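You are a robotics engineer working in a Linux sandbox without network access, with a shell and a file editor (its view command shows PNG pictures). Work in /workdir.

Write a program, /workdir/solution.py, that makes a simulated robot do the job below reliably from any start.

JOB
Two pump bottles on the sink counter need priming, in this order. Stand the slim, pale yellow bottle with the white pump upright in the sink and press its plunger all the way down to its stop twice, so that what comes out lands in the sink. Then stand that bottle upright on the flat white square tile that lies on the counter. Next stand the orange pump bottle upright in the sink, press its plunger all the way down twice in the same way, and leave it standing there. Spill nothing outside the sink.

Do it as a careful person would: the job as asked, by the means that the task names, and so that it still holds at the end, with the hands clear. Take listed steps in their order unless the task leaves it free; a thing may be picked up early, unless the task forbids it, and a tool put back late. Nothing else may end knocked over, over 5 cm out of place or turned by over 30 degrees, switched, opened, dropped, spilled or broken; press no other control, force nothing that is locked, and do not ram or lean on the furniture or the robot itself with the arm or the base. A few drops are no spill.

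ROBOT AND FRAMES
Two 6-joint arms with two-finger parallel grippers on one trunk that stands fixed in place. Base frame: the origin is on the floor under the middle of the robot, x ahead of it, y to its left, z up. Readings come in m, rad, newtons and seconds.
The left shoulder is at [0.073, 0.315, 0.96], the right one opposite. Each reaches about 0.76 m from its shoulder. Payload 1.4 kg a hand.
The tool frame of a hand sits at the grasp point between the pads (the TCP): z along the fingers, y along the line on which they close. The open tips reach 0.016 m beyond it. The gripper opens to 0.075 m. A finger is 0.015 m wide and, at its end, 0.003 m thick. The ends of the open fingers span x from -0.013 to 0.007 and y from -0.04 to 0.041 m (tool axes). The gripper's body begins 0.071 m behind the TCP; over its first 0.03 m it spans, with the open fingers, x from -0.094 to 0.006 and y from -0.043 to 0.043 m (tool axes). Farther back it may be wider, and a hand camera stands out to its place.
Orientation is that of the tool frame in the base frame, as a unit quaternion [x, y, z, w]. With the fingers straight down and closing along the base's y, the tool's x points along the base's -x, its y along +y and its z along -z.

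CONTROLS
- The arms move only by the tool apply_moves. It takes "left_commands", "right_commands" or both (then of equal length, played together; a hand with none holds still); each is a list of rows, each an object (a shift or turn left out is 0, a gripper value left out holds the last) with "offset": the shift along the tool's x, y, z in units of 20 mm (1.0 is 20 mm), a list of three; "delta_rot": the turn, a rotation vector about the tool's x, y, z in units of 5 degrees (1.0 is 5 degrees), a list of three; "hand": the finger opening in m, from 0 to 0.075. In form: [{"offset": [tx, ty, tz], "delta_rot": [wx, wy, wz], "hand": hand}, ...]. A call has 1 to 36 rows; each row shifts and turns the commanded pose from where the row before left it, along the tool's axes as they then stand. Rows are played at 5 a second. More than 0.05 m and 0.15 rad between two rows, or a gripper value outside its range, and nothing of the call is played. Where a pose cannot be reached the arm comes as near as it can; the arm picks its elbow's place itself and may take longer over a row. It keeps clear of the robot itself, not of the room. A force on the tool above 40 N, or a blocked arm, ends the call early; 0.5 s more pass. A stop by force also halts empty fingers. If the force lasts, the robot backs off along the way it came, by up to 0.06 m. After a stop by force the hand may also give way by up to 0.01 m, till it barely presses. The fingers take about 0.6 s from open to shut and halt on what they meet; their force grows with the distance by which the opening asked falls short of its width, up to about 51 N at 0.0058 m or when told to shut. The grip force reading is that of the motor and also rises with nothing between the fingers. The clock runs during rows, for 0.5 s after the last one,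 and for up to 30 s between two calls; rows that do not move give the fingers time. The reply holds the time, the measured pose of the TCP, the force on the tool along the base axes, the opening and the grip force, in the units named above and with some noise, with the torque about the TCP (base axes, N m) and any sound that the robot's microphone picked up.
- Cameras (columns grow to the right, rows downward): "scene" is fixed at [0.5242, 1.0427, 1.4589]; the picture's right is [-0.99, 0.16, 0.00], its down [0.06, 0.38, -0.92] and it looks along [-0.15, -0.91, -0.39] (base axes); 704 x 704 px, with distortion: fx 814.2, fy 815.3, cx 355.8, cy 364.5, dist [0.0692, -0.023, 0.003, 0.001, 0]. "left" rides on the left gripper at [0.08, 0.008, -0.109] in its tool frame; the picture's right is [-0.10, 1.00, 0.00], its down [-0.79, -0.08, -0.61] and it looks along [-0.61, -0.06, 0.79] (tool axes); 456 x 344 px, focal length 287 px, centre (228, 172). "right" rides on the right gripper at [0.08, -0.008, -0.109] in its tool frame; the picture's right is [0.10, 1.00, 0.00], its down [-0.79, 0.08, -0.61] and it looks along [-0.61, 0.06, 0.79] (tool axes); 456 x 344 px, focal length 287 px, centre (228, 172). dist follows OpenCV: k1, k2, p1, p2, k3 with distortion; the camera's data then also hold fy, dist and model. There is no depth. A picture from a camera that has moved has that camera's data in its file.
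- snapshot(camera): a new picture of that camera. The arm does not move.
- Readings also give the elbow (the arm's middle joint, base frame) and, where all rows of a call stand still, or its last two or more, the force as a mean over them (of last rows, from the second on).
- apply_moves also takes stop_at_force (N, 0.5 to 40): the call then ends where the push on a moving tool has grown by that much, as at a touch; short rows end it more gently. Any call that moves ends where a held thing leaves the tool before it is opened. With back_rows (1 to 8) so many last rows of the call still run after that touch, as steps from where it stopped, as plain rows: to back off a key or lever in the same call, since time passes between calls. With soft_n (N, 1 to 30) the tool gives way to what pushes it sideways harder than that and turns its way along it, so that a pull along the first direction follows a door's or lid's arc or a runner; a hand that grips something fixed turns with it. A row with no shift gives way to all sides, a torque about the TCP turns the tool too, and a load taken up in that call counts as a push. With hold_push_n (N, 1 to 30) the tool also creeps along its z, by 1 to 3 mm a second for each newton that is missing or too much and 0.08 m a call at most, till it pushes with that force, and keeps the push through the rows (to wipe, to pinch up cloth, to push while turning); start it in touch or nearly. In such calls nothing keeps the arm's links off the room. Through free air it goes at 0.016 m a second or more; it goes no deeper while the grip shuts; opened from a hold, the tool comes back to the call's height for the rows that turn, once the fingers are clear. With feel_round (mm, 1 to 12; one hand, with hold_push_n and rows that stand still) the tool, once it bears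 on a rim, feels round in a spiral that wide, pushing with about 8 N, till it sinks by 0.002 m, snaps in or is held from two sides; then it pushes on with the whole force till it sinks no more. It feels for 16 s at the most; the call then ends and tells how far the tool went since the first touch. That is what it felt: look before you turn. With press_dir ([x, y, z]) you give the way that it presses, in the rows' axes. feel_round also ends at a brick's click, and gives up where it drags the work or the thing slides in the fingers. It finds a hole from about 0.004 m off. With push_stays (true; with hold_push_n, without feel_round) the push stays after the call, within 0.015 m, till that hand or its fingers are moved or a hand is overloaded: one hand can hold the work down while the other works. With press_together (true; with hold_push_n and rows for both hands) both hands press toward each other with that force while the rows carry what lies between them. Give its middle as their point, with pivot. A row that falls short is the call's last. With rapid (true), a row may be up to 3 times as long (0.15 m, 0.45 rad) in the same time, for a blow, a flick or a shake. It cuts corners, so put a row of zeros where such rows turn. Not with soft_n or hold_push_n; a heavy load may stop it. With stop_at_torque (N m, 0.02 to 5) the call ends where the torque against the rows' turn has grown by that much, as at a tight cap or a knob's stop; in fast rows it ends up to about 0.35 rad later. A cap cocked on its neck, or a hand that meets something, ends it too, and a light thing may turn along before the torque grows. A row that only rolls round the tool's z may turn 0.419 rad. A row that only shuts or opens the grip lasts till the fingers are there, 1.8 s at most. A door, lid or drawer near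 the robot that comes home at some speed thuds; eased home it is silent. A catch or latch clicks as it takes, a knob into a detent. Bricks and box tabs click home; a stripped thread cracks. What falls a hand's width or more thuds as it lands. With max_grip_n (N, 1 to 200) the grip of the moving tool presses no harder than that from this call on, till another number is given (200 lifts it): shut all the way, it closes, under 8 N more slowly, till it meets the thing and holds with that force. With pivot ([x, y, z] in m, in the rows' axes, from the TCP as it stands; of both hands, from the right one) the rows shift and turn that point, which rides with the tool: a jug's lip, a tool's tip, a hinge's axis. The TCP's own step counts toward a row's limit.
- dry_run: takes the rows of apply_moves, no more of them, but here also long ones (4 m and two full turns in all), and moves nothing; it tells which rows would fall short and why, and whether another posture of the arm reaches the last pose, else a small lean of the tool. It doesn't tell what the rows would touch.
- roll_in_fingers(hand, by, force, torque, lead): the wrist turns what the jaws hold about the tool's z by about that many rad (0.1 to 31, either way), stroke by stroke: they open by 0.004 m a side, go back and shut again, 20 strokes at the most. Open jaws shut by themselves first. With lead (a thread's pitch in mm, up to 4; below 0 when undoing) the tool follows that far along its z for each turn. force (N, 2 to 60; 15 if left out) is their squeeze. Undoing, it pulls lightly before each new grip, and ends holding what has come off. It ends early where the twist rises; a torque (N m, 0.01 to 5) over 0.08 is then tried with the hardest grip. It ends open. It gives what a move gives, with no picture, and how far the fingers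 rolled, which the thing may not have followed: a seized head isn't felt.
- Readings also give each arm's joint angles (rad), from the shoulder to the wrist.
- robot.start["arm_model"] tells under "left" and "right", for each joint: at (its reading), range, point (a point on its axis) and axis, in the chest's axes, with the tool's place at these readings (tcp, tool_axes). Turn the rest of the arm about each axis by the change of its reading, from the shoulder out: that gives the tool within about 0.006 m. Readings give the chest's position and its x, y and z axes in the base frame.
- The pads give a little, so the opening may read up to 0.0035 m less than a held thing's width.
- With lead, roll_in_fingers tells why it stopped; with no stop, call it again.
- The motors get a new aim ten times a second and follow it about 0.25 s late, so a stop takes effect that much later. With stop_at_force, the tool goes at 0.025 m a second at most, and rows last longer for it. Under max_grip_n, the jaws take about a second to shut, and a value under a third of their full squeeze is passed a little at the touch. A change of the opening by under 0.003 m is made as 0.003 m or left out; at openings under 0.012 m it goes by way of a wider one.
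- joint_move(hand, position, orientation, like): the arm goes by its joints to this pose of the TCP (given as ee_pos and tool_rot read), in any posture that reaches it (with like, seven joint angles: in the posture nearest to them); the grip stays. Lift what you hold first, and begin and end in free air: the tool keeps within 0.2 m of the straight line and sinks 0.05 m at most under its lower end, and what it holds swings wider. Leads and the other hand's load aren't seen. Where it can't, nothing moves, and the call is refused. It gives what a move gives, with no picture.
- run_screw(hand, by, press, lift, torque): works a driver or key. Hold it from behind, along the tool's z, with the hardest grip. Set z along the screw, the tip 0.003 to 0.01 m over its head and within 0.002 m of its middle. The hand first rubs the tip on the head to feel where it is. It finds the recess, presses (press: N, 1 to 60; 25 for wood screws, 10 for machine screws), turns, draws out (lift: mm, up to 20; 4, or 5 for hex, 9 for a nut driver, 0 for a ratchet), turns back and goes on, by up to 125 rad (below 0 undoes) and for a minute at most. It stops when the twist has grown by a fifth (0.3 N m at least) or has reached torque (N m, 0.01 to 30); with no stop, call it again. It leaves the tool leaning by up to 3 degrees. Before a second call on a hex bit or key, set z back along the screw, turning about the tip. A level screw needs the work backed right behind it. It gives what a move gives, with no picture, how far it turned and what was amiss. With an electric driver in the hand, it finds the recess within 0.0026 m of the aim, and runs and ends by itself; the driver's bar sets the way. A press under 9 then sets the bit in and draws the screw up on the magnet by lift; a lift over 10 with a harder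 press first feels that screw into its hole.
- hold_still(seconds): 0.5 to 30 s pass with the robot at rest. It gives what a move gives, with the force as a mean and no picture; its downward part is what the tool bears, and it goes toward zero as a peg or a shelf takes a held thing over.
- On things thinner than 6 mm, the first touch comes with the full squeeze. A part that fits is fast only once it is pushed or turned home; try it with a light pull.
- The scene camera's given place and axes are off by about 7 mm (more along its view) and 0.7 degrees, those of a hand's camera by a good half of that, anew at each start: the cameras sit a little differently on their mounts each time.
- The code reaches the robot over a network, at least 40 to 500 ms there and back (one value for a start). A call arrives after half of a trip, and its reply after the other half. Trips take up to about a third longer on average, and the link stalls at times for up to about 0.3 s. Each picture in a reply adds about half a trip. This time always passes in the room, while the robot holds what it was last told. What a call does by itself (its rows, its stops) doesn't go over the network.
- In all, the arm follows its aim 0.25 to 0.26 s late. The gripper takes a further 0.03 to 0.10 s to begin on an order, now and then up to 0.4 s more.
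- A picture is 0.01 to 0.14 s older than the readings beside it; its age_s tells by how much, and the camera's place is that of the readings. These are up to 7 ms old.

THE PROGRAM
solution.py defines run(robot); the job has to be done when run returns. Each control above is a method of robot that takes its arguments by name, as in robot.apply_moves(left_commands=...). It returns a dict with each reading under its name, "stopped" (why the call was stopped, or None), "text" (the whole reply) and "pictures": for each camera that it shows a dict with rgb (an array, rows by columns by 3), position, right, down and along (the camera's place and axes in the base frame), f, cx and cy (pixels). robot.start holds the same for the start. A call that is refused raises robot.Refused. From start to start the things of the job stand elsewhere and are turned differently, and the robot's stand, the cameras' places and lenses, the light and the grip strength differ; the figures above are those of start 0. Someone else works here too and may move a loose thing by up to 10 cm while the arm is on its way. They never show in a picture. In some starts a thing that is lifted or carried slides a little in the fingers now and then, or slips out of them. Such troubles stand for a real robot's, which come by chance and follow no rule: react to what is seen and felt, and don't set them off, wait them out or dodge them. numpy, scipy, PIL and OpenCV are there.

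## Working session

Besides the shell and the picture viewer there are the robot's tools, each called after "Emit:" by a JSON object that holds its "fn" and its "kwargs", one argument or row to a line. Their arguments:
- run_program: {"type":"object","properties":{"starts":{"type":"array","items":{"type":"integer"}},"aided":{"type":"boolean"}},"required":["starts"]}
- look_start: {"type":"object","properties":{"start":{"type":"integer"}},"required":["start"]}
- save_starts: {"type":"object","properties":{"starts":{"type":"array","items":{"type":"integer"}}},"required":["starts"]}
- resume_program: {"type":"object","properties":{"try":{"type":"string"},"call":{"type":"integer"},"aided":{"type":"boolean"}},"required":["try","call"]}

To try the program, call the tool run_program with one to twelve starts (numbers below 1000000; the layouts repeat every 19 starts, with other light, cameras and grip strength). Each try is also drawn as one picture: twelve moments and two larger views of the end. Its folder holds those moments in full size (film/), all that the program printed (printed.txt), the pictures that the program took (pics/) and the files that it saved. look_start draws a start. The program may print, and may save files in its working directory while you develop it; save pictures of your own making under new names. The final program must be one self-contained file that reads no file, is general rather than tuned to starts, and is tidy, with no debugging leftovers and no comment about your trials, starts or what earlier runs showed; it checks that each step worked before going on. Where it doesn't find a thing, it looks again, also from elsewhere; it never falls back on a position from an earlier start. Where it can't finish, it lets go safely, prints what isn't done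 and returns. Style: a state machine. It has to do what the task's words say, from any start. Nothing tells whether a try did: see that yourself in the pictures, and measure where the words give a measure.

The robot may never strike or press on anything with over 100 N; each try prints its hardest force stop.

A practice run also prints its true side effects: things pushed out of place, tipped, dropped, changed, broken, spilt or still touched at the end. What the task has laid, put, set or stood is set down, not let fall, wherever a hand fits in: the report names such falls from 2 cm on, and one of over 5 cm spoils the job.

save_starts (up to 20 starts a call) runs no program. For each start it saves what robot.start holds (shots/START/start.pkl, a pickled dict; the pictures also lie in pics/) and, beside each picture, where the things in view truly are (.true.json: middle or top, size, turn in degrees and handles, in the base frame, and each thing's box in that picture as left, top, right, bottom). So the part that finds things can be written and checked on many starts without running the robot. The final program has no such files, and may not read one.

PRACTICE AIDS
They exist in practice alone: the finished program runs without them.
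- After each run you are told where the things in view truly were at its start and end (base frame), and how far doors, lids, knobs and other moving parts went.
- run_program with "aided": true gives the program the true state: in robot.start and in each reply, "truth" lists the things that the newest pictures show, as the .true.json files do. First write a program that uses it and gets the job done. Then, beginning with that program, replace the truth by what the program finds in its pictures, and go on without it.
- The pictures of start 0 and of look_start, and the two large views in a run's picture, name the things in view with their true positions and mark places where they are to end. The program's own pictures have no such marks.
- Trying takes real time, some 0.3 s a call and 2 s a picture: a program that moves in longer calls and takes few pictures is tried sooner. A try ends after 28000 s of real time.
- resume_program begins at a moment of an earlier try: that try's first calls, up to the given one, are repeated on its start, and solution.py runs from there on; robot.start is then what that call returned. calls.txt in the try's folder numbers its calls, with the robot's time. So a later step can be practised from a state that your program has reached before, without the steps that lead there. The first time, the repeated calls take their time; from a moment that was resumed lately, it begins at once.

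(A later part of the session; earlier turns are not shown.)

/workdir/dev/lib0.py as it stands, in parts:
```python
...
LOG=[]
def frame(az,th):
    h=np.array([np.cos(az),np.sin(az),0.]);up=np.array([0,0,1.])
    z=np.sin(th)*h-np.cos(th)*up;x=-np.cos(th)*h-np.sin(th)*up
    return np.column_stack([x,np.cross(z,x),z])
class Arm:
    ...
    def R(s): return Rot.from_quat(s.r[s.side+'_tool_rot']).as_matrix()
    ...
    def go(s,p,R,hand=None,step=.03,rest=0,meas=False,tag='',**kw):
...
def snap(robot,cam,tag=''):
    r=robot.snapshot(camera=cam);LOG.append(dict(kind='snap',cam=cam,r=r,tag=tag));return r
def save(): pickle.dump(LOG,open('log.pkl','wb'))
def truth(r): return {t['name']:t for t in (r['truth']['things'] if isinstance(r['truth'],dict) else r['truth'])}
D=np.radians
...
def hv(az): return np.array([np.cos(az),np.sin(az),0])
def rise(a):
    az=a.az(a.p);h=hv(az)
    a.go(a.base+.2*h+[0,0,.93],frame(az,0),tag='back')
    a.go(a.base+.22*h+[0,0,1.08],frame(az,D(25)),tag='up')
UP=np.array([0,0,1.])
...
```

View /workdir/runs/004_start0/film.png

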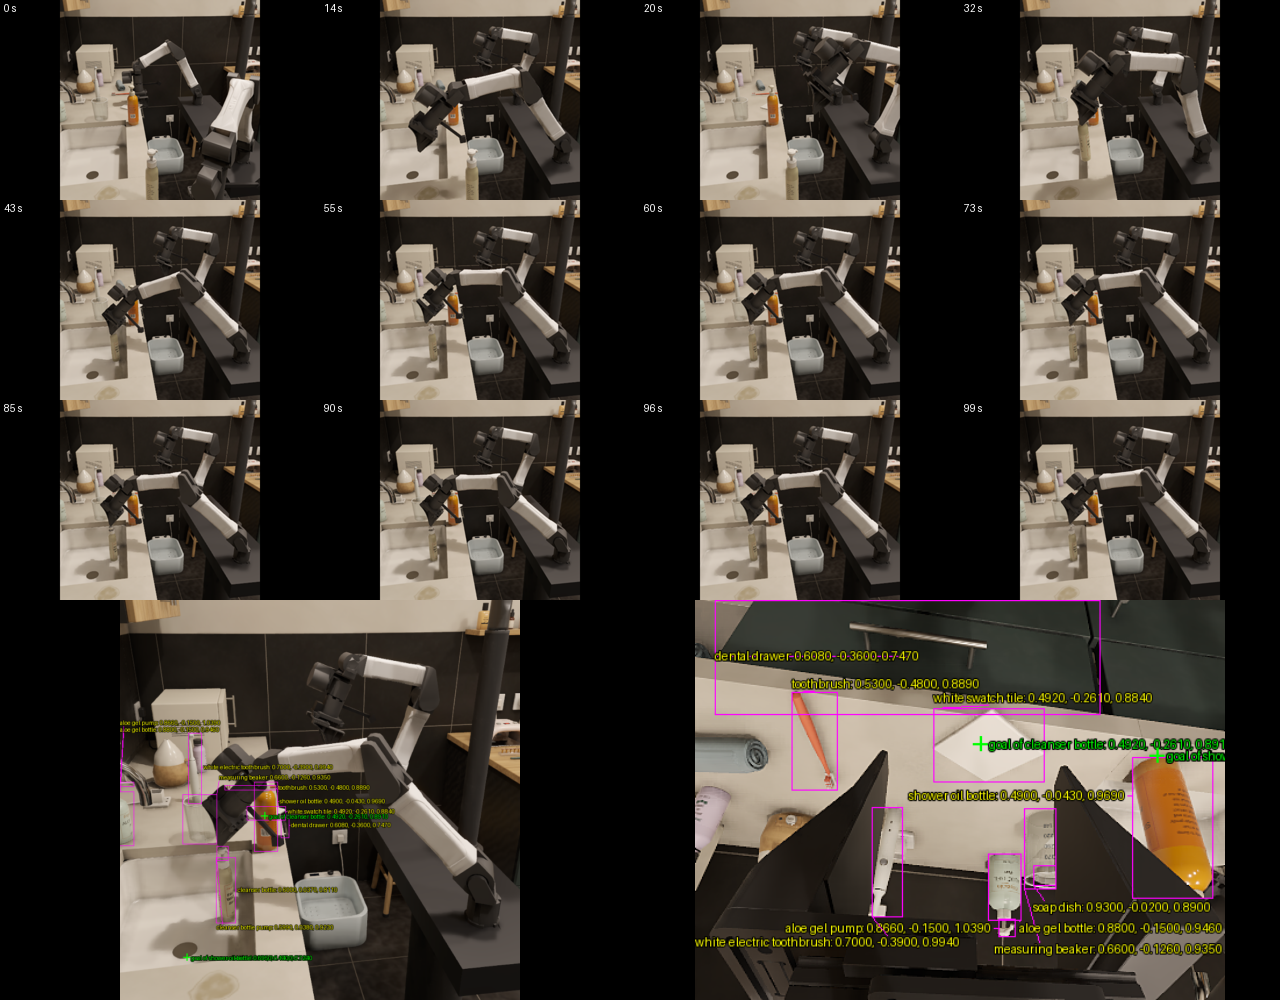

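```bash
cd /workdir; cat >> dev/lib0.py <<'E'
import io,contextlib
def quiet(): return contextlib.redirect_stdout(io.StringIO())
def settle(a,p,R,n=4,tol=.001,**kw):
    with quiet():
        a.go(p,R,**kw);hist=[]
        for _ in range(n):
            e=p-a.p;w=Rot.from_matrix(R@a.R.T).as_rotvec();hist.append(round(np.linalg.norm(e)*1000,1))
            if np.linalg.norm(e)<tol and np.linalg.norm(w)<.012:break
            a.go(a.cp+e,Rot.from_rotvec(w).as_matrix()@a.cR)
    return [float(x) for x in hist]+[round(float(np.linalg.norm(p-a.p))*1000,1)]
E
cat dev/lib0.py - > solution.py <<'E'
def run(robot):
  try:
    np.set_printoptions(precision=4,suppress=True,linewidth=200)
    LOG.append(dict(kind='start',r=robot.start,tag='start'))
    L,Rr=Arm(robot,'left'),Arm(robot,'right')
    with quiet(): rise(L);rise(Rr)
    th=D(44)
    for a,n,h,tests in ((L,'cleanser bottle',.167,[(-40,0),(-50,0),(-60,0),(-70,0),(-80,0),(-90,0),(-90,-.004),(-80,-.004),(-70,-.004),(-60,.004),(-50,.004),(-70,-.008),(-90,-.008),(-70,-.012)]),(Rr,'shower oil bottle',.174,[(180,0),(170,0),(160,0),(150,0),(140,0),(130,0),(190,0),(200,0),(210,0)])):
      for k,(al,off) in enumerate(tests):
        t=truth(a.r).get(n) or truth(robot.start)[n]
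        if t['tilt']>5: break
        b=np.array(t['centre']);b[2]=.88+h
        az=D(t['yaw']-90-al);R=frame(az,th)
        if k==0: settle(a,b-.08*hv(az)+.04*UP,R,0,hand=.075)
        hist=settle(a,b+off*hv(az),R,step=.015)
        if k in(0,5): snap(robot,a.side,'at')
        with quiet(): a.go(a.cp,a.cR,hand=0.,rest=3,max_grip_n=3)
        T=truth(a.r)
        print(n[:5],al,off,'dev',round((np.degrees(az-a.az(b))+180)%360-180),hist,'w',a.r[a.side+'_gripper_width'],a.r[a.side+'_grip_force'],'tilt',T[n]['tilt'],'dyaw',T[n]['yaw']-t['yaw'],'top',((np.array(T[n+' pump']['handles'][0])-b)*1000).round(),a.r['t'])
        if k in(0,5): snap(robot,a.side,'shut')
        with quiet(): a.go(a.cp,a.cR,hand=.075,rest=2)
      with quiet():
        a.go(a.cp-.08*hv(az)+.04*UP,a.cR);a.go(a.base+[.22,0,1.08],frame(0,D(25)))
  finally: save()
E
```

```text
(no output)
```

Emit:
{"fn": "run_program", "kwargs": {
  "starts": [1],
  "aided": true
}}

```text
start 1: the program ran to its end; ended at 242 s after 125 calls; force stops 0; side effects: none; picture: runs/005_start1/film.png
truly, at the start (base frame, m): cleanser bottle middle [0.491, 0.2, 0.966], turned -15.0 degrees; care sink top [0.645, -0.06, 0.724], turned -90.0 degrees; cleanser bottle pump middle [0.491, 0.198, 1.079], slid to -0.0 (shut 0.0, open 0.013); white swatch tile middle [0.456, -0.373, 0.884], turned 102.0 degrees; shower oil bottle middle [0.42, -0.17, 0.969], turned -89.0 degrees; shower oil bottle pump middle [0.418, -0.17, 1.084], slid to -0.0 (shut 0.0, open 0.013); measuring beaker middle [0.594, -0.39, 0.935], turned -90.0 degrees; soap drawer middle [0.558, 0.435, 0.747], slid to 0.0 (shut 0.0, open 0.366); bath thermometer middle [0.574, 0.43, 0.98], turned -90.0 degrees; dental drawer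 middle [0.558, -0.56, 0.747], slid to 0.0 (shut 0.0, open 0.366); toothbrush middle [0.48, -0.68, 0.889], turned 0.0 degrees
truly, at the end (base frame, m): cleanser bottle middle [0.489, 0.186, 0.966], turned -7.0 degrees; care sink top [0.645, -0.06, 0.724], turned -90.0 degrees; cleanser bottle pump middle [0.489, 0.184, 1.079], slid to -0.0 (shut 0.0, open 0.013); white swatch tile middle [0.456, -0.373, 0.884], turned 102.0 degrees; shower oil bottle middle [0.414, -0.163, 0.969], turned -80.0 degrees; shower oil bottle pump middle [0.412, -0.163, 1.084], slid to -0.0 (shut 0.0, open 0.013); bath thermometer middle [0.574, 0.43, 0.98], turned -90.0 degrees; measuring beaker middle [0.594, -0.39, 0.935], turned -90.0 degrees
truly, parts that move: cleanser bottle pump slides from 0 (shut) to 13 (open) mm: -0 at the start, -0 to -0 on the way, -0 at the end; shower oil bottle pump slides from 0 (shut) to 13 (open) mm: -0 at the start, -0 to -0 on the way, -0 at the end; soap drawer slides from 0 (shut) to 366 (open) mm: 0 at the start, 0 to 0 on the way, 0 at the end; dental drawer slides from 0 (shut) to 366 (open) mm: 0 at the start, 0 to 0 on the way, 0 at the end; swan neck tap heat knob turns from 0 (shut) to 90 (open) degrees: 0 at the start, 0 to 0 on the way, 0 at the end; sensor soap dispenser switch turns from 0 (shut) to 56 (open) degrees: -0 at the start, -0 to -0 on the way, -0 at the end; aloe gel pump slides from 0 (shut) to 13 (open) mm: -0 at the start, -0 to -0 on the way, -0 at the end
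clean -40 0 dev -52 [5.1, 1.0, 1.2, 0.9, 0.9] w 0.028 5.7 tilt 1 dyaw 0.0 top [ 3.  1. 38.] 20.1
clean -50 0 dev -42 [2.8, 0.5, 0.5] w 0.0277 5.3 tilt 0 dyaw 0.0 top [ 1.  0. 38.] 29.4
clean -60 0 dev -32 [3.3, 0.9, 0.9] w 0.0286 6.3 tilt 1 dyaw 0.0 top [ 2.  2. 38.] 38.1
clean -70 0 dev -22 [3.0, 1.1, 0.6, 0.6] w 0.03 5.1 tilt 1 dyaw 1.0 top [ 2.  2. 38.] 47.7
clean -80 0 dev -11 [3.3, 1.3, 1.0, 0.6, 0.6] w 0.0311 5.1 tilt 1 dyaw 0.0 top [ 1.  2. 38.] 58.4
clean -90 0 dev -1 [1.6, 2.6, 0.7, 0.7] w 0.0311 5.1 tilt 2 dyaw 1.0 top [ 2.  3. 38.] 68.6
clean -90 -0.004 dev 0 [3.4, 2.6, 2.1, 1.8, 2.8] w 0.0311 6.0 tilt 2 dyaw 0.0 top [ 0.  4. 39.] 80.5
clean -80 -0.004 dev -9 [2.7, 0.5, 0.5] w 0.0314 7.0 tilt 0 dyaw 0.0 top [ 1.  1. 38.] 88.9
clean -70 -0.004 dev -19 [2.0, 0.4, 0.4] w 0.0308 4.7 tilt 0 dyaw 0.0 top [ 1.  1. 38.] 97.4
clean -60 0.004 dev -29 [2.0, 0.7, 0.7] w 0.028 5.1 tilt 2 dyaw 2.0 top [ 2.  2. 38.] 106.5
clean -50 0.004 dev -37 [1.7, 0.5, 0.5] w 0.0272 5.8 tilt 0 dyaw 0.0 top [ 1. -1. 38.] 115.4
clean -70 -0.008 dev -17 [2.5, 1.1, 0.8, 0.8] w 0.0286 5.1 tilt 0 dyaw 3.0 top [ 1. -2. 38.] 125.4
clean -90 -0.008 dev 6 [1.2, 1.3, 1.0, 0.4, 0.4] w 0.0311 6.4 tilt 2 dyaw 0.0 top [ 0.  3. 39.] 136.3
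clean -70 -0.012 dev -12 [1.7, 2.1, 1.9, 1.6, 1.2] w 0.0283 6.5 tilt 0 dyaw 0.0 top [ 0.  0. 38.] 148.6
showe 180 0 dev -19 [4.9, 1.6, 1.5, 1.5, 1.0] w 0.0286 5.1 tilt 0 dyaw 0.0 top [ 0.  1. 36.] 166.8
showe 170 0 dev -9 [2.2, 0.2, 0.2] w 0.0286 5.4 tilt 0 dyaw -1.0 top [ 0.  0. 36.] 175.9
showe 160 0 dev 0 [0.4, 0.4] w 0.028 4.8 tilt 0 dyaw 0.0 top [ 0.  1. 36.] 183.6
showe 150 0 dev 10 [0.8, 0.8] w 0.0286 5.3 tilt 0 dyaw 0.0 top [ 0.  0. 36.] 191.2
showe 140 0 dev 20 [0.3, 1.0, 1.0] w 0.0286 6.2 tilt 0 dyaw 2.0 top [ 1.  1. 36.] 199.9
showe 130 0 dev 31 [1.2, 0.4, 0.4] w 0.028 2.9 tilt 2 dyaw 8.0 top [ 1.  0. 37.] 209.5
showe 190 0 dev -21 [1.3, 0.4, 0.4] w 0.028 6.8 tilt 0 dyaw 0.0 top [ 0.  2. 36.] 220.3
showe 200 0 dev -31 [0.8, 0.8] w 0.0286 6.7 tilt 0 dyaw 0.0 top [ 1.  0. 36.] 228.5
showe 210 0 dev -41 [1.5, 0.5, 0.5] w 0.0286 5.6 tilt 1 dyaw 0.0 top [ 1.  2. 36.] 237.3
```

```bash
cd /workdir; cat dev/lib0.py - > solution.py <<'E'
def run(robot):
  try:
    np.set_printoptions(precision=4,suppress=True,linewidth=200)
    LOG.append(dict(kind='start',r=robot.start,tag='start'))
    L,Rr=Arm(robot,'left'),Arm(robot,'right')
    with quiet(): rise(L);rise(Rr)
    th=D(44)
    for a,n,h,tests in ((L,'cleanser bottle',.167,[(-50,0),(-65,0),(-78,0),(-90,0),(-105,0),(-120,0),(-135,0)]),(Rr,'shower oil bottle',.174,[(180,0),(140,0),(125,0),(110,0)])):
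      for k,(al,off) in enumerate(tests):
        t=truth(a.r).get(n) or truth(robot.start)[n]
        if t['tilt']>5: break
        b=np.array(t['centre']);b[2]=.88+h
        az=D(t['yaw']-90-al);R=frame(az,th)
        dev=round((np.degrees(az-a.az(b))+180)%360-180)
        if abs(dev)>58: continue
        if k==0: settle(a,b-.08*hv(az)+.04*UP,R,0,hand=.075)
        hist=settle(a,b+off*hv(az),R,step=.015)
        print(n[:5],al,off,'dev',dev)
        def st(tag):
          T=truth(a.r)
          print('    ',tag,'w',a.r[a.side+'_gripper_width'],a.r[a.side+'_grip_force'],'tilt',T[n]['tilt'],'dyaw',T[n]['yaw']-t['yaw'],'top-tcp',((np.array(T[n+' pump']['handles'][0])-a.p)*1000).round(),T[n+' pump']['now'],'foot',T[n]['foot_top_z'][0],a.r['stopped'])
        with quiet(): a.go(a.cp,a.cR,hand=0.,rest=3,max_grip_n=3)
        st('soft')
        with quiet(): a.go(a.cp,a.cR,hand=0.,rest=3,max_grip_n=200)
        st('hard')
        cp,cR=a.cp,a.cR
        print(settle(a,b+.025*UP,R,step=.01));st('up')
        if k in(1,3): snap(robot,a.side,'up')
        with quiet(): a.go(cp,cR,step=.005)
        st('down')
        with quiet(): a.go(a.cp,a.cR,hand=.036,rest=2);a.go(a.cp,a.cR,hand=.075,rest=2)
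        st('open')
      with quiet():
        a.go(a.cp-.08*hv(az)+.04*UP,a.cR);a.go(a.base+[.22,0,1.08],frame(0,D(25)))
  finally: save()
E
```

```text
(no output)
```

Emit:
{"fn": "run_program", "kwargs": {
  "starts": [1],
  "aided": true
}}

```text
start 1: the program ran to its end; ended at 206 s after 126 calls; force stops 0; side effects: lotion tipped; lotion on the floor; lotion pump was pressed out of turn; picture: runs/006_start1/film.png
truly, at the start (base frame, m): cleanser bottle middle [0.491, 0.2, 0.966], turned -15.0 degrees; care sink top [0.645, -0.06, 0.724], turned -90.0 degrees; cleanser bottle pump middle [0.491, 0.198, 1.079], slid to -0.0 (shut 0.0, open 0.013); white swatch tile middle [0.456, -0.373, 0.884], turned 102.0 degrees; shower oil bottle middle [0.42, -0.17, 0.969], turned -89.0 degrees; shower oil bottle pump middle [0.418, -0.17, 1.084], slid to -0.0 (shut 0.0, open 0.013); measuring beaker middle [0.594, -0.39, 0.935], turned -90.0 degrees; soap drawer middle [0.558, 0.435, 0.747], slid to 0.0 (shut 0.0, open 0.366); bath thermometer middle [0.574, 0.43, 0.98], turned -90.0 degrees; dental drawer middle [0.558, -0.56, 0.747], slid to 0.0 (shut 0.0, open 0.366); toothbrush middle [0.48, -0.68, 0.889], turned 0.0 degrees
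truly, at the end (base frame, m): cleanser bottle middle [0.448, 0.183, 0.967], turned -16.0 degrees; care sink top [0.645, -0.06, 0.724], turned -90.0 degrees; cleanser bottle pump middle [0.447, 0.181, 1.079], slid to -0.0 (shut 0.0, open 0.013); white swatch tile middle [0.456, -0.373, 0.884], turned 102.0 degrees; bath thermometer middle [0.574, 0.43, 0.98], turned -90.0 degrees; measuring beaker middle [0.594, -0.39, 0.935], turned -90.0 degrees
truly, parts that move: cleanser bottle pump slides from 0 (shut) to 13 (open) mm: -0 at the start, -0 to 1.1 on the way, -0 at the end; shower oil bottle pump slides from 0 (shut) to 13 (open) mm: -0 at the start, -0 to -0 on the way, -0 at the end; soap drawer slides from 0 (shut) to 366 (open) mm: 0 at the start, 0 to 0 on the way, 0 at the end; dental drawer slides from 0 (shut) to 366 (open) mm: 0 at the start, 0 to 0 on the way, 0 at the end; sensor soap dispenser switch turns from 0 (shut) to 56 (open) degrees: -0 at the start, -0 to -0 on the way, -0 at the end; aloe gel pump slides from 0 (shut) to 13 (open) mm: -0 at the start, -0 to -0 on the way, -0 at the end
lt 3 dyaw 0.0 top-tcp [ 0.  4. 38.] 0.0003 foot 0.904 None
     down w 0.0297 50.5 tilt 4 dyaw 0.0 top-tcp [ 1.  4. 37.] 0.0003 foot 0.88 None
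     open w 0.0748 0.1 tilt 0 dyaw 1.0 top-tcp [-8. -7. 38.] -0.0 foot 0.88 None
clean -105 0 dev 19
     soft w 0.0297 5.4 tilt 3 dyaw -2.0 top-tcp [ 0.  3. 40.] -0.0 foot 0.88 None
     hard w 0.0288 52.5 tilt 3 dyaw -2.0 top-tcp [ 0.  3. 40.] -0.0 foot 0.88 None
[9.5, 2.1, 1.2, 1.0, 1.9]
     up w 0.0288 52.6 tilt 3 dyaw -3.0 top-tcp [-1.  3. 38.] -0.0 foot 0.905 None
     down w 0.0291 53.2 tilt 3 dyaw -2.0 top-tcp [-0.  2. 39.] 0.0 foot 0.88 None
     open w 0.075 0.1 tilt 0 dyaw -2.0 top-tcp [-4. -8. 38.] -0.0 foot 0.88 None
clean -120 0 dev 33
     soft w 0.0291 6.0 tilt 1 dyaw -1.0 top-tcp [-1.  0. 38.] -0.0 foot 0.88 None
     hard w 0.0286 51.0 tilt 1 dyaw -1.0 top-tcp [-1.  0. 38.] 0.0 foot 0.88 None
[7.3, 5.1, 1.6, 1.5, 1.5]
     up w 0.0286 50.7 tilt 1 dyaw -1.0 top-tcp [-1.  1. 38.] -0.0 foot 0.904 None
     down w 0.0286 50.5 tilt 1 dyaw -1.0 top-tcp [ 0.  1. 38.] 0.0 foot 0.88 None
     open w 0.075 0.0 tilt 0 dyaw -1.0 top-tcp [-5. -1. 37.] -0.0 foot 0.88 None
clean -135 0 dev 47
     soft w 0.028 4.5 tilt 0 dyaw 0.0 top-tcp [-1.  1. 37.] -0.0 foot 0.88 None
     hard w 0.0269 51.0 tilt 1 dyaw -1.0 top-tcp [-1.  1. 37.] -0.0 foot 0.88 None
[5.7, 4.6, 1.8, 2.0, 1.5]
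     up w 0.0269 50.7 tilt 1 dyaw -1.0 top-tcp [-0. -0. 36.] -0.0 foot 0.904 None
     down w 0.0269 50.9 tilt 2 dyaw -1.0 top-tcp [ 1.  1. 36.] -0.0 foot 0.88 None
     open w 0.075 0.0 tilt 0 dyaw -1.0 top-tcp [-6.  5. 37.] -0.0 foot 0.88 None
showe 180 0 dev -19
     soft w 0.0283 5.1 tilt 1 dyaw 0.0 top-tcp [ 2. -0. 36.] -0.0 foot 0.88 None
     hard w 0.0274 49.5 tilt 1 dyaw 0.0 top-tcp [ 2. -1. 37.] -0.0 foot 0.88 None
[14.7, 4.6, 3.4, 1.6, 1.1]
     up w 0.0274 49.8 tilt 3 dyaw 1.0 top-tcp [ 2.  1. 36.] -0.0 foot 0.904 None
     down w 0.0274 49.6 tilt 3 dyaw 1.0 top-tcp [ 3.  1. 36.] -0.0 foot 0.88 None
     open w 0.075 0.1 tilt 0 dyaw 1.0 top-tcp [-9.  7. 35.] -0.0 foot 0.88 None
showe 140 0 dev 21
     soft w 0.0283 6.4 tilt 1 dyaw 0.0 top-tcp [-2.  2. 35.] -0.0 foot 0.88 None
     hard w 0.0274 52.2 tilt 1 dyaw 1.0 top-tcp [-1.  1. 34.] -0.0 foot 0.88 None
[14.6, 6.1, 3.8, 1.0, 1.1]
     up w 0.0274 51.3 tilt 2 dyaw 1.0 top-tcp [-0.  1. 34.] -0.0 foot 0.903 None
     down w 0.0274 51.7 tilt 3 dyaw 1.0 top-tcp [ 0.  1. 35.] -0.0 foot 0.88 None
     open w 0.075 0.1 tilt 8 dyaw -2.0 top-tcp [-44.   3.  31.] -0.0 foot 0.877 None
```

```bash
cd /workdir; head -28 runs/006_start1/printed.txt; python3 - <<'E'
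import sys;sys.path.insert(0,'dev')
from lib0 import *
np.set_printoptions(precision=4,suppress=True,linewidth=200)
L=pickle.load(open('runs/006_start1/log.pkl','rb'))
for e in L[-32:]:
    if e['kind']=='move':
        r=e['r'];t=truth(r).get('shower oil bottle',{})
        print(r['t'],e['p'],r['right_ee_pos'],r['right_gripper_width'],t.get('centre'),t.get('tilt'))
E
python3 dev/vw.py runs/006_start1; cp v/a.png v/b.png;  python3 dev/vw.py runs/005_start1; python3 -c "
import cv2,numpy as np
cv2.imwrite('v/a.png',np.vstack([cv2.imread('v/a.png'),cv2.imread('v/b.png')]))"
```

```text
clean -50 0 dev -42
     soft w 0.028 4.5 tilt 1 dyaw 0.0 top-tcp [ 2.  3. 39.] -0.0 foot 0.88 None
     hard w 0.0266 53.1 tilt 1 dyaw 0.0 top-tcp [ 1.  1. 39.] 0.0 foot 0.88 None
[6.9, 3.3, 4.0, 2.3, 4.2]
     up w 0.0266 52.9 tilt 1 dyaw 0.0 top-tcp [ 2.  1. 39.] -0.0 foot 0.902 None
     down w 0.0266 53.2 tilt 1 dyaw 1.0 top-tcp [ 1.  1. 39.] -0.0 foot 0.88 None
     open w 0.0748 0.0 tilt 0 dyaw 1.0 top-tcp [-2.  4. 38.] -0.0 foot 0.88 None
clean -65 0 dev -26
     soft w 0.0294 4.6 tilt 1 dyaw 0.0 top-tcp [ 2.  1. 39.] -0.0 foot 0.88 None
     hard w 0.0283 54.2 tilt 1 dyaw 0.0 top-tcp [ 2.  2. 39.] 0.0006 foot 0.88 None
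[8.4, 3.6, 1.9, 1.5, 1.6]
     up w 0.0283 53.5 tilt 2 dyaw 0.0 top-tcp [ 1.  1. 39.] 0.0006 foot 0.905 None
     down w 0.0283 54.0 tilt 2 dyaw 0.0 top-tcp [ 2.  2. 39.] 0.0006 foot 0.88 None
     open w 0.075 0.1 tilt 0 dyaw 1.0 top-tcp [-3. -2. 39.] -0.0 foot 0.88 None
clean -78 0 dev -12
     soft w 0.0308 3.5 tilt 1 dyaw 0.0 top-tcp [ 0.  4. 38.] -0.0 foot 0.88 None
     hard w 0.0291 54.6 tilt 3 dyaw 0.0 top-tcp [ 1.  3. 38.] 0.0011 foot 0.88 None
[9.1, 1.1, 1.0, 0.4, 0.4]
     up w 0.0291 55.3 tilt 3 dyaw 0.0 top-tcp [ 1.  3. 38.] 0.0011 foot 0.905 None
     down w 0.0291 54.6 tilt 4 dyaw 0.0 top-tcp [ 1.  3. 38.] 0.0011 foot 0.88 None
     open w 0.075 0.1 tilt 0 dyaw 0.0 top-tcp [-10.  -6.  38.] -0.0 foot 0.88 None
clean -90 0 dev 1
     soft w 0.0305 6.1 tilt 3 dyaw 1.0 top-tcp [-0.  4. 38.] 0.0003 foot 0.88 None
     hard w 0.0297 50.2 tilt 3 dyaw 1.0 top-tcp [-0.  4. 37.] 0.0003 foot 0.88 None
[8.8, 2.1, 0.8, 0.8]
     up w 0.0297 50.6 tilt 3 dyaw 0.0 top-tcp [ 0.  4. 38.] 0.0003 foot 0.904 None
     down w 0.0297 50.5 tilt 4 dyaw 0.0 top-tcp [ 1.  4. 37.] 0.0003 foot 0.88 None
     open w 0.0748 0.1 tilt 0 dyaw 1.0 top-tcp [-8. -7. 38.] -0.0 foot 0.88 None
153.1 [0.3847 0.139  1.087 ] [0.2782, -0.3007, 1.0791] 0.075 [0.42, -0.17, 0.969] 0
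155.2 [0.28 0.3  1.08] [0.2782, -0.3007, 1.0791] 0.075 [0.42, -0.17, 0.969] 0
157.1 [ 0.34   -0.1714  1.094 ] [0.3381, -0.1725, 1.095] 0.075 [0.42, -0.17, 0.969] 0
159.0 [ 0.42  -0.17   1.054] [0.4161, -0.1697, 1.0514] 0.075 [0.42, -0.17, 0.969] 0
160.1 [ 0.4239 -0.1703  1.0566] [0.4228, -0.1679, 1.0569] 0.075 [0.42, -0.17, 0.969] 0
161.1 [ 0.4211 -0.1724  1.0537] [0.4218, -0.1697, 1.0521] 0.075 [0.42, -0.17, 0.969] 0
162.1 [ 0.4193 -0.1727  1.0556] [0.4211, -0.1702, 1.0547] 0.075 [0.42, -0.17, 0.969] 0
163.1 [ 0.4182 -0.1725  1.0549] [0.4202, -0.1706, 1.0543] 0.075 [0.42, -0.17, 0.969] 0
168.2 [ 0.4182 -0.1725  1.0549] [0.4192, -0.1737, 1.054] 0.0283 [0.421, -0.171, 0.97] 1
169.8 [ 0.4182 -0.1725  1.0549] [0.4191, -0.1745, 1.0543] 0.0274 [0.42, -0.171, 0.97] 1
171.2 [ 0.42  -0.17   1.079] [0.4131, -0.1741, 1.0667] 0.0274 [0.409, -0.17, 0.981] 4
172.2 [ 0.4269 -0.1659  1.0913] [0.4188, -0.17, 1.0746] 0.0274 [0.417, -0.166, 0.989] 3
173.3 [ 0.4281 -0.1659  1.0957] [0.4206, -0.1686, 1.076] 0.0274 [0.42, -0.164, 0.991] 3
174.3 [ 0.4275 -0.1673  1.0987] [0.4209, -0.1687, 1.0788] 0.0274 [0.421, -0.163, 0.993] 3
175.3 [ 0.4266 -0.1686  1.0989] [0.4199, -0.1697, 1.0801] 0.0274 [0.42, -0.164, 0.995] 3
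177.9 [ 0.4182 -0.1725  1.0549] [0.4135, -0.173, 1.0547] 0.0274 [0.412, -0.168, 0.97] 3
179.4 [ 0.4182 -0.1725  1.0549] [0.4168, -0.1717, 1.0557] 0.0364 [0.408, -0.165, 0.969] 0
181.0 [ 0.4182 -0.1725  1.0549] [0.4167, -0.1724, 1.0554] 0.075 [0.408, -0.165, 0.969] 0
183.4 [ 0.408 -0.165  1.054] [0.4073, -0.1649, 1.0544] 0.075 [0.408, -0.165, 0.969] 0
188.1 [ 0.408 -0.165  1.054] [0.4106, -0.1671, 1.0552] 0.0283 [0.408, -0.164, 0.969] 1
189.7 [ 0.408 -0.165  1.054] [0.4111, -0.1667, 1.0555] 0.0274 [0.409, -0.165, 0.969] 1
191.1 [ 0.408 -0.165  1.079] [0.402, -0.1697, 1.0666] 0.0274 [0.394, -0.168, 0.98] 4
192.1 [ 0.414  -0.1603  1.0914] [0.4065, -0.1663, 1.0732] 0.0274 [0.4, -0.163, 0.987] 3
193.0 [ 0.4155 -0.159   1.0972] [0.4082, -0.1649, 1.0752] 0.0274 [0.403, -0.161, 0.988] 3
194.0 [ 0.4153 -0.1591  1.101 ] [0.408, -0.164, 1.0793] 0.0274 [0.404, -0.16, 0.993] 2
195.0 [ 0.4153 -0.1601  1.1007] [0.4083, -0.1643, 1.0798] 0.0274 [0.404, -0.16, 0.993] 2
198.2 [ 0.408 -0.165  1.054] [0.4038, -0.1663, 1.0562] 0.0274 [0.398, -0.163, 0.97] 3
199.8 [ 0.408 -0.165  1.054] [0.404, -0.1658, 1.0561] 0.0364 [0.395, -0.162, 0.97] 1
201.5 [ 0.408 -0.165  1.054] [0.4056, -0.1652, 1.057] 0.075 [0.378, -0.162, 0.968] 8
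202.9 [ 0.3485 -0.2185  1.094 ] [0.3487, -0.2167, 1.0875] 0.075 [0.288, -0.137, 0.172] 58
205.6 [ 0.28 -0.3   1.08] [0.2801, -0.2975, 1.0804] 0.075 [-0.926, -0.303, 0.027] 90
```

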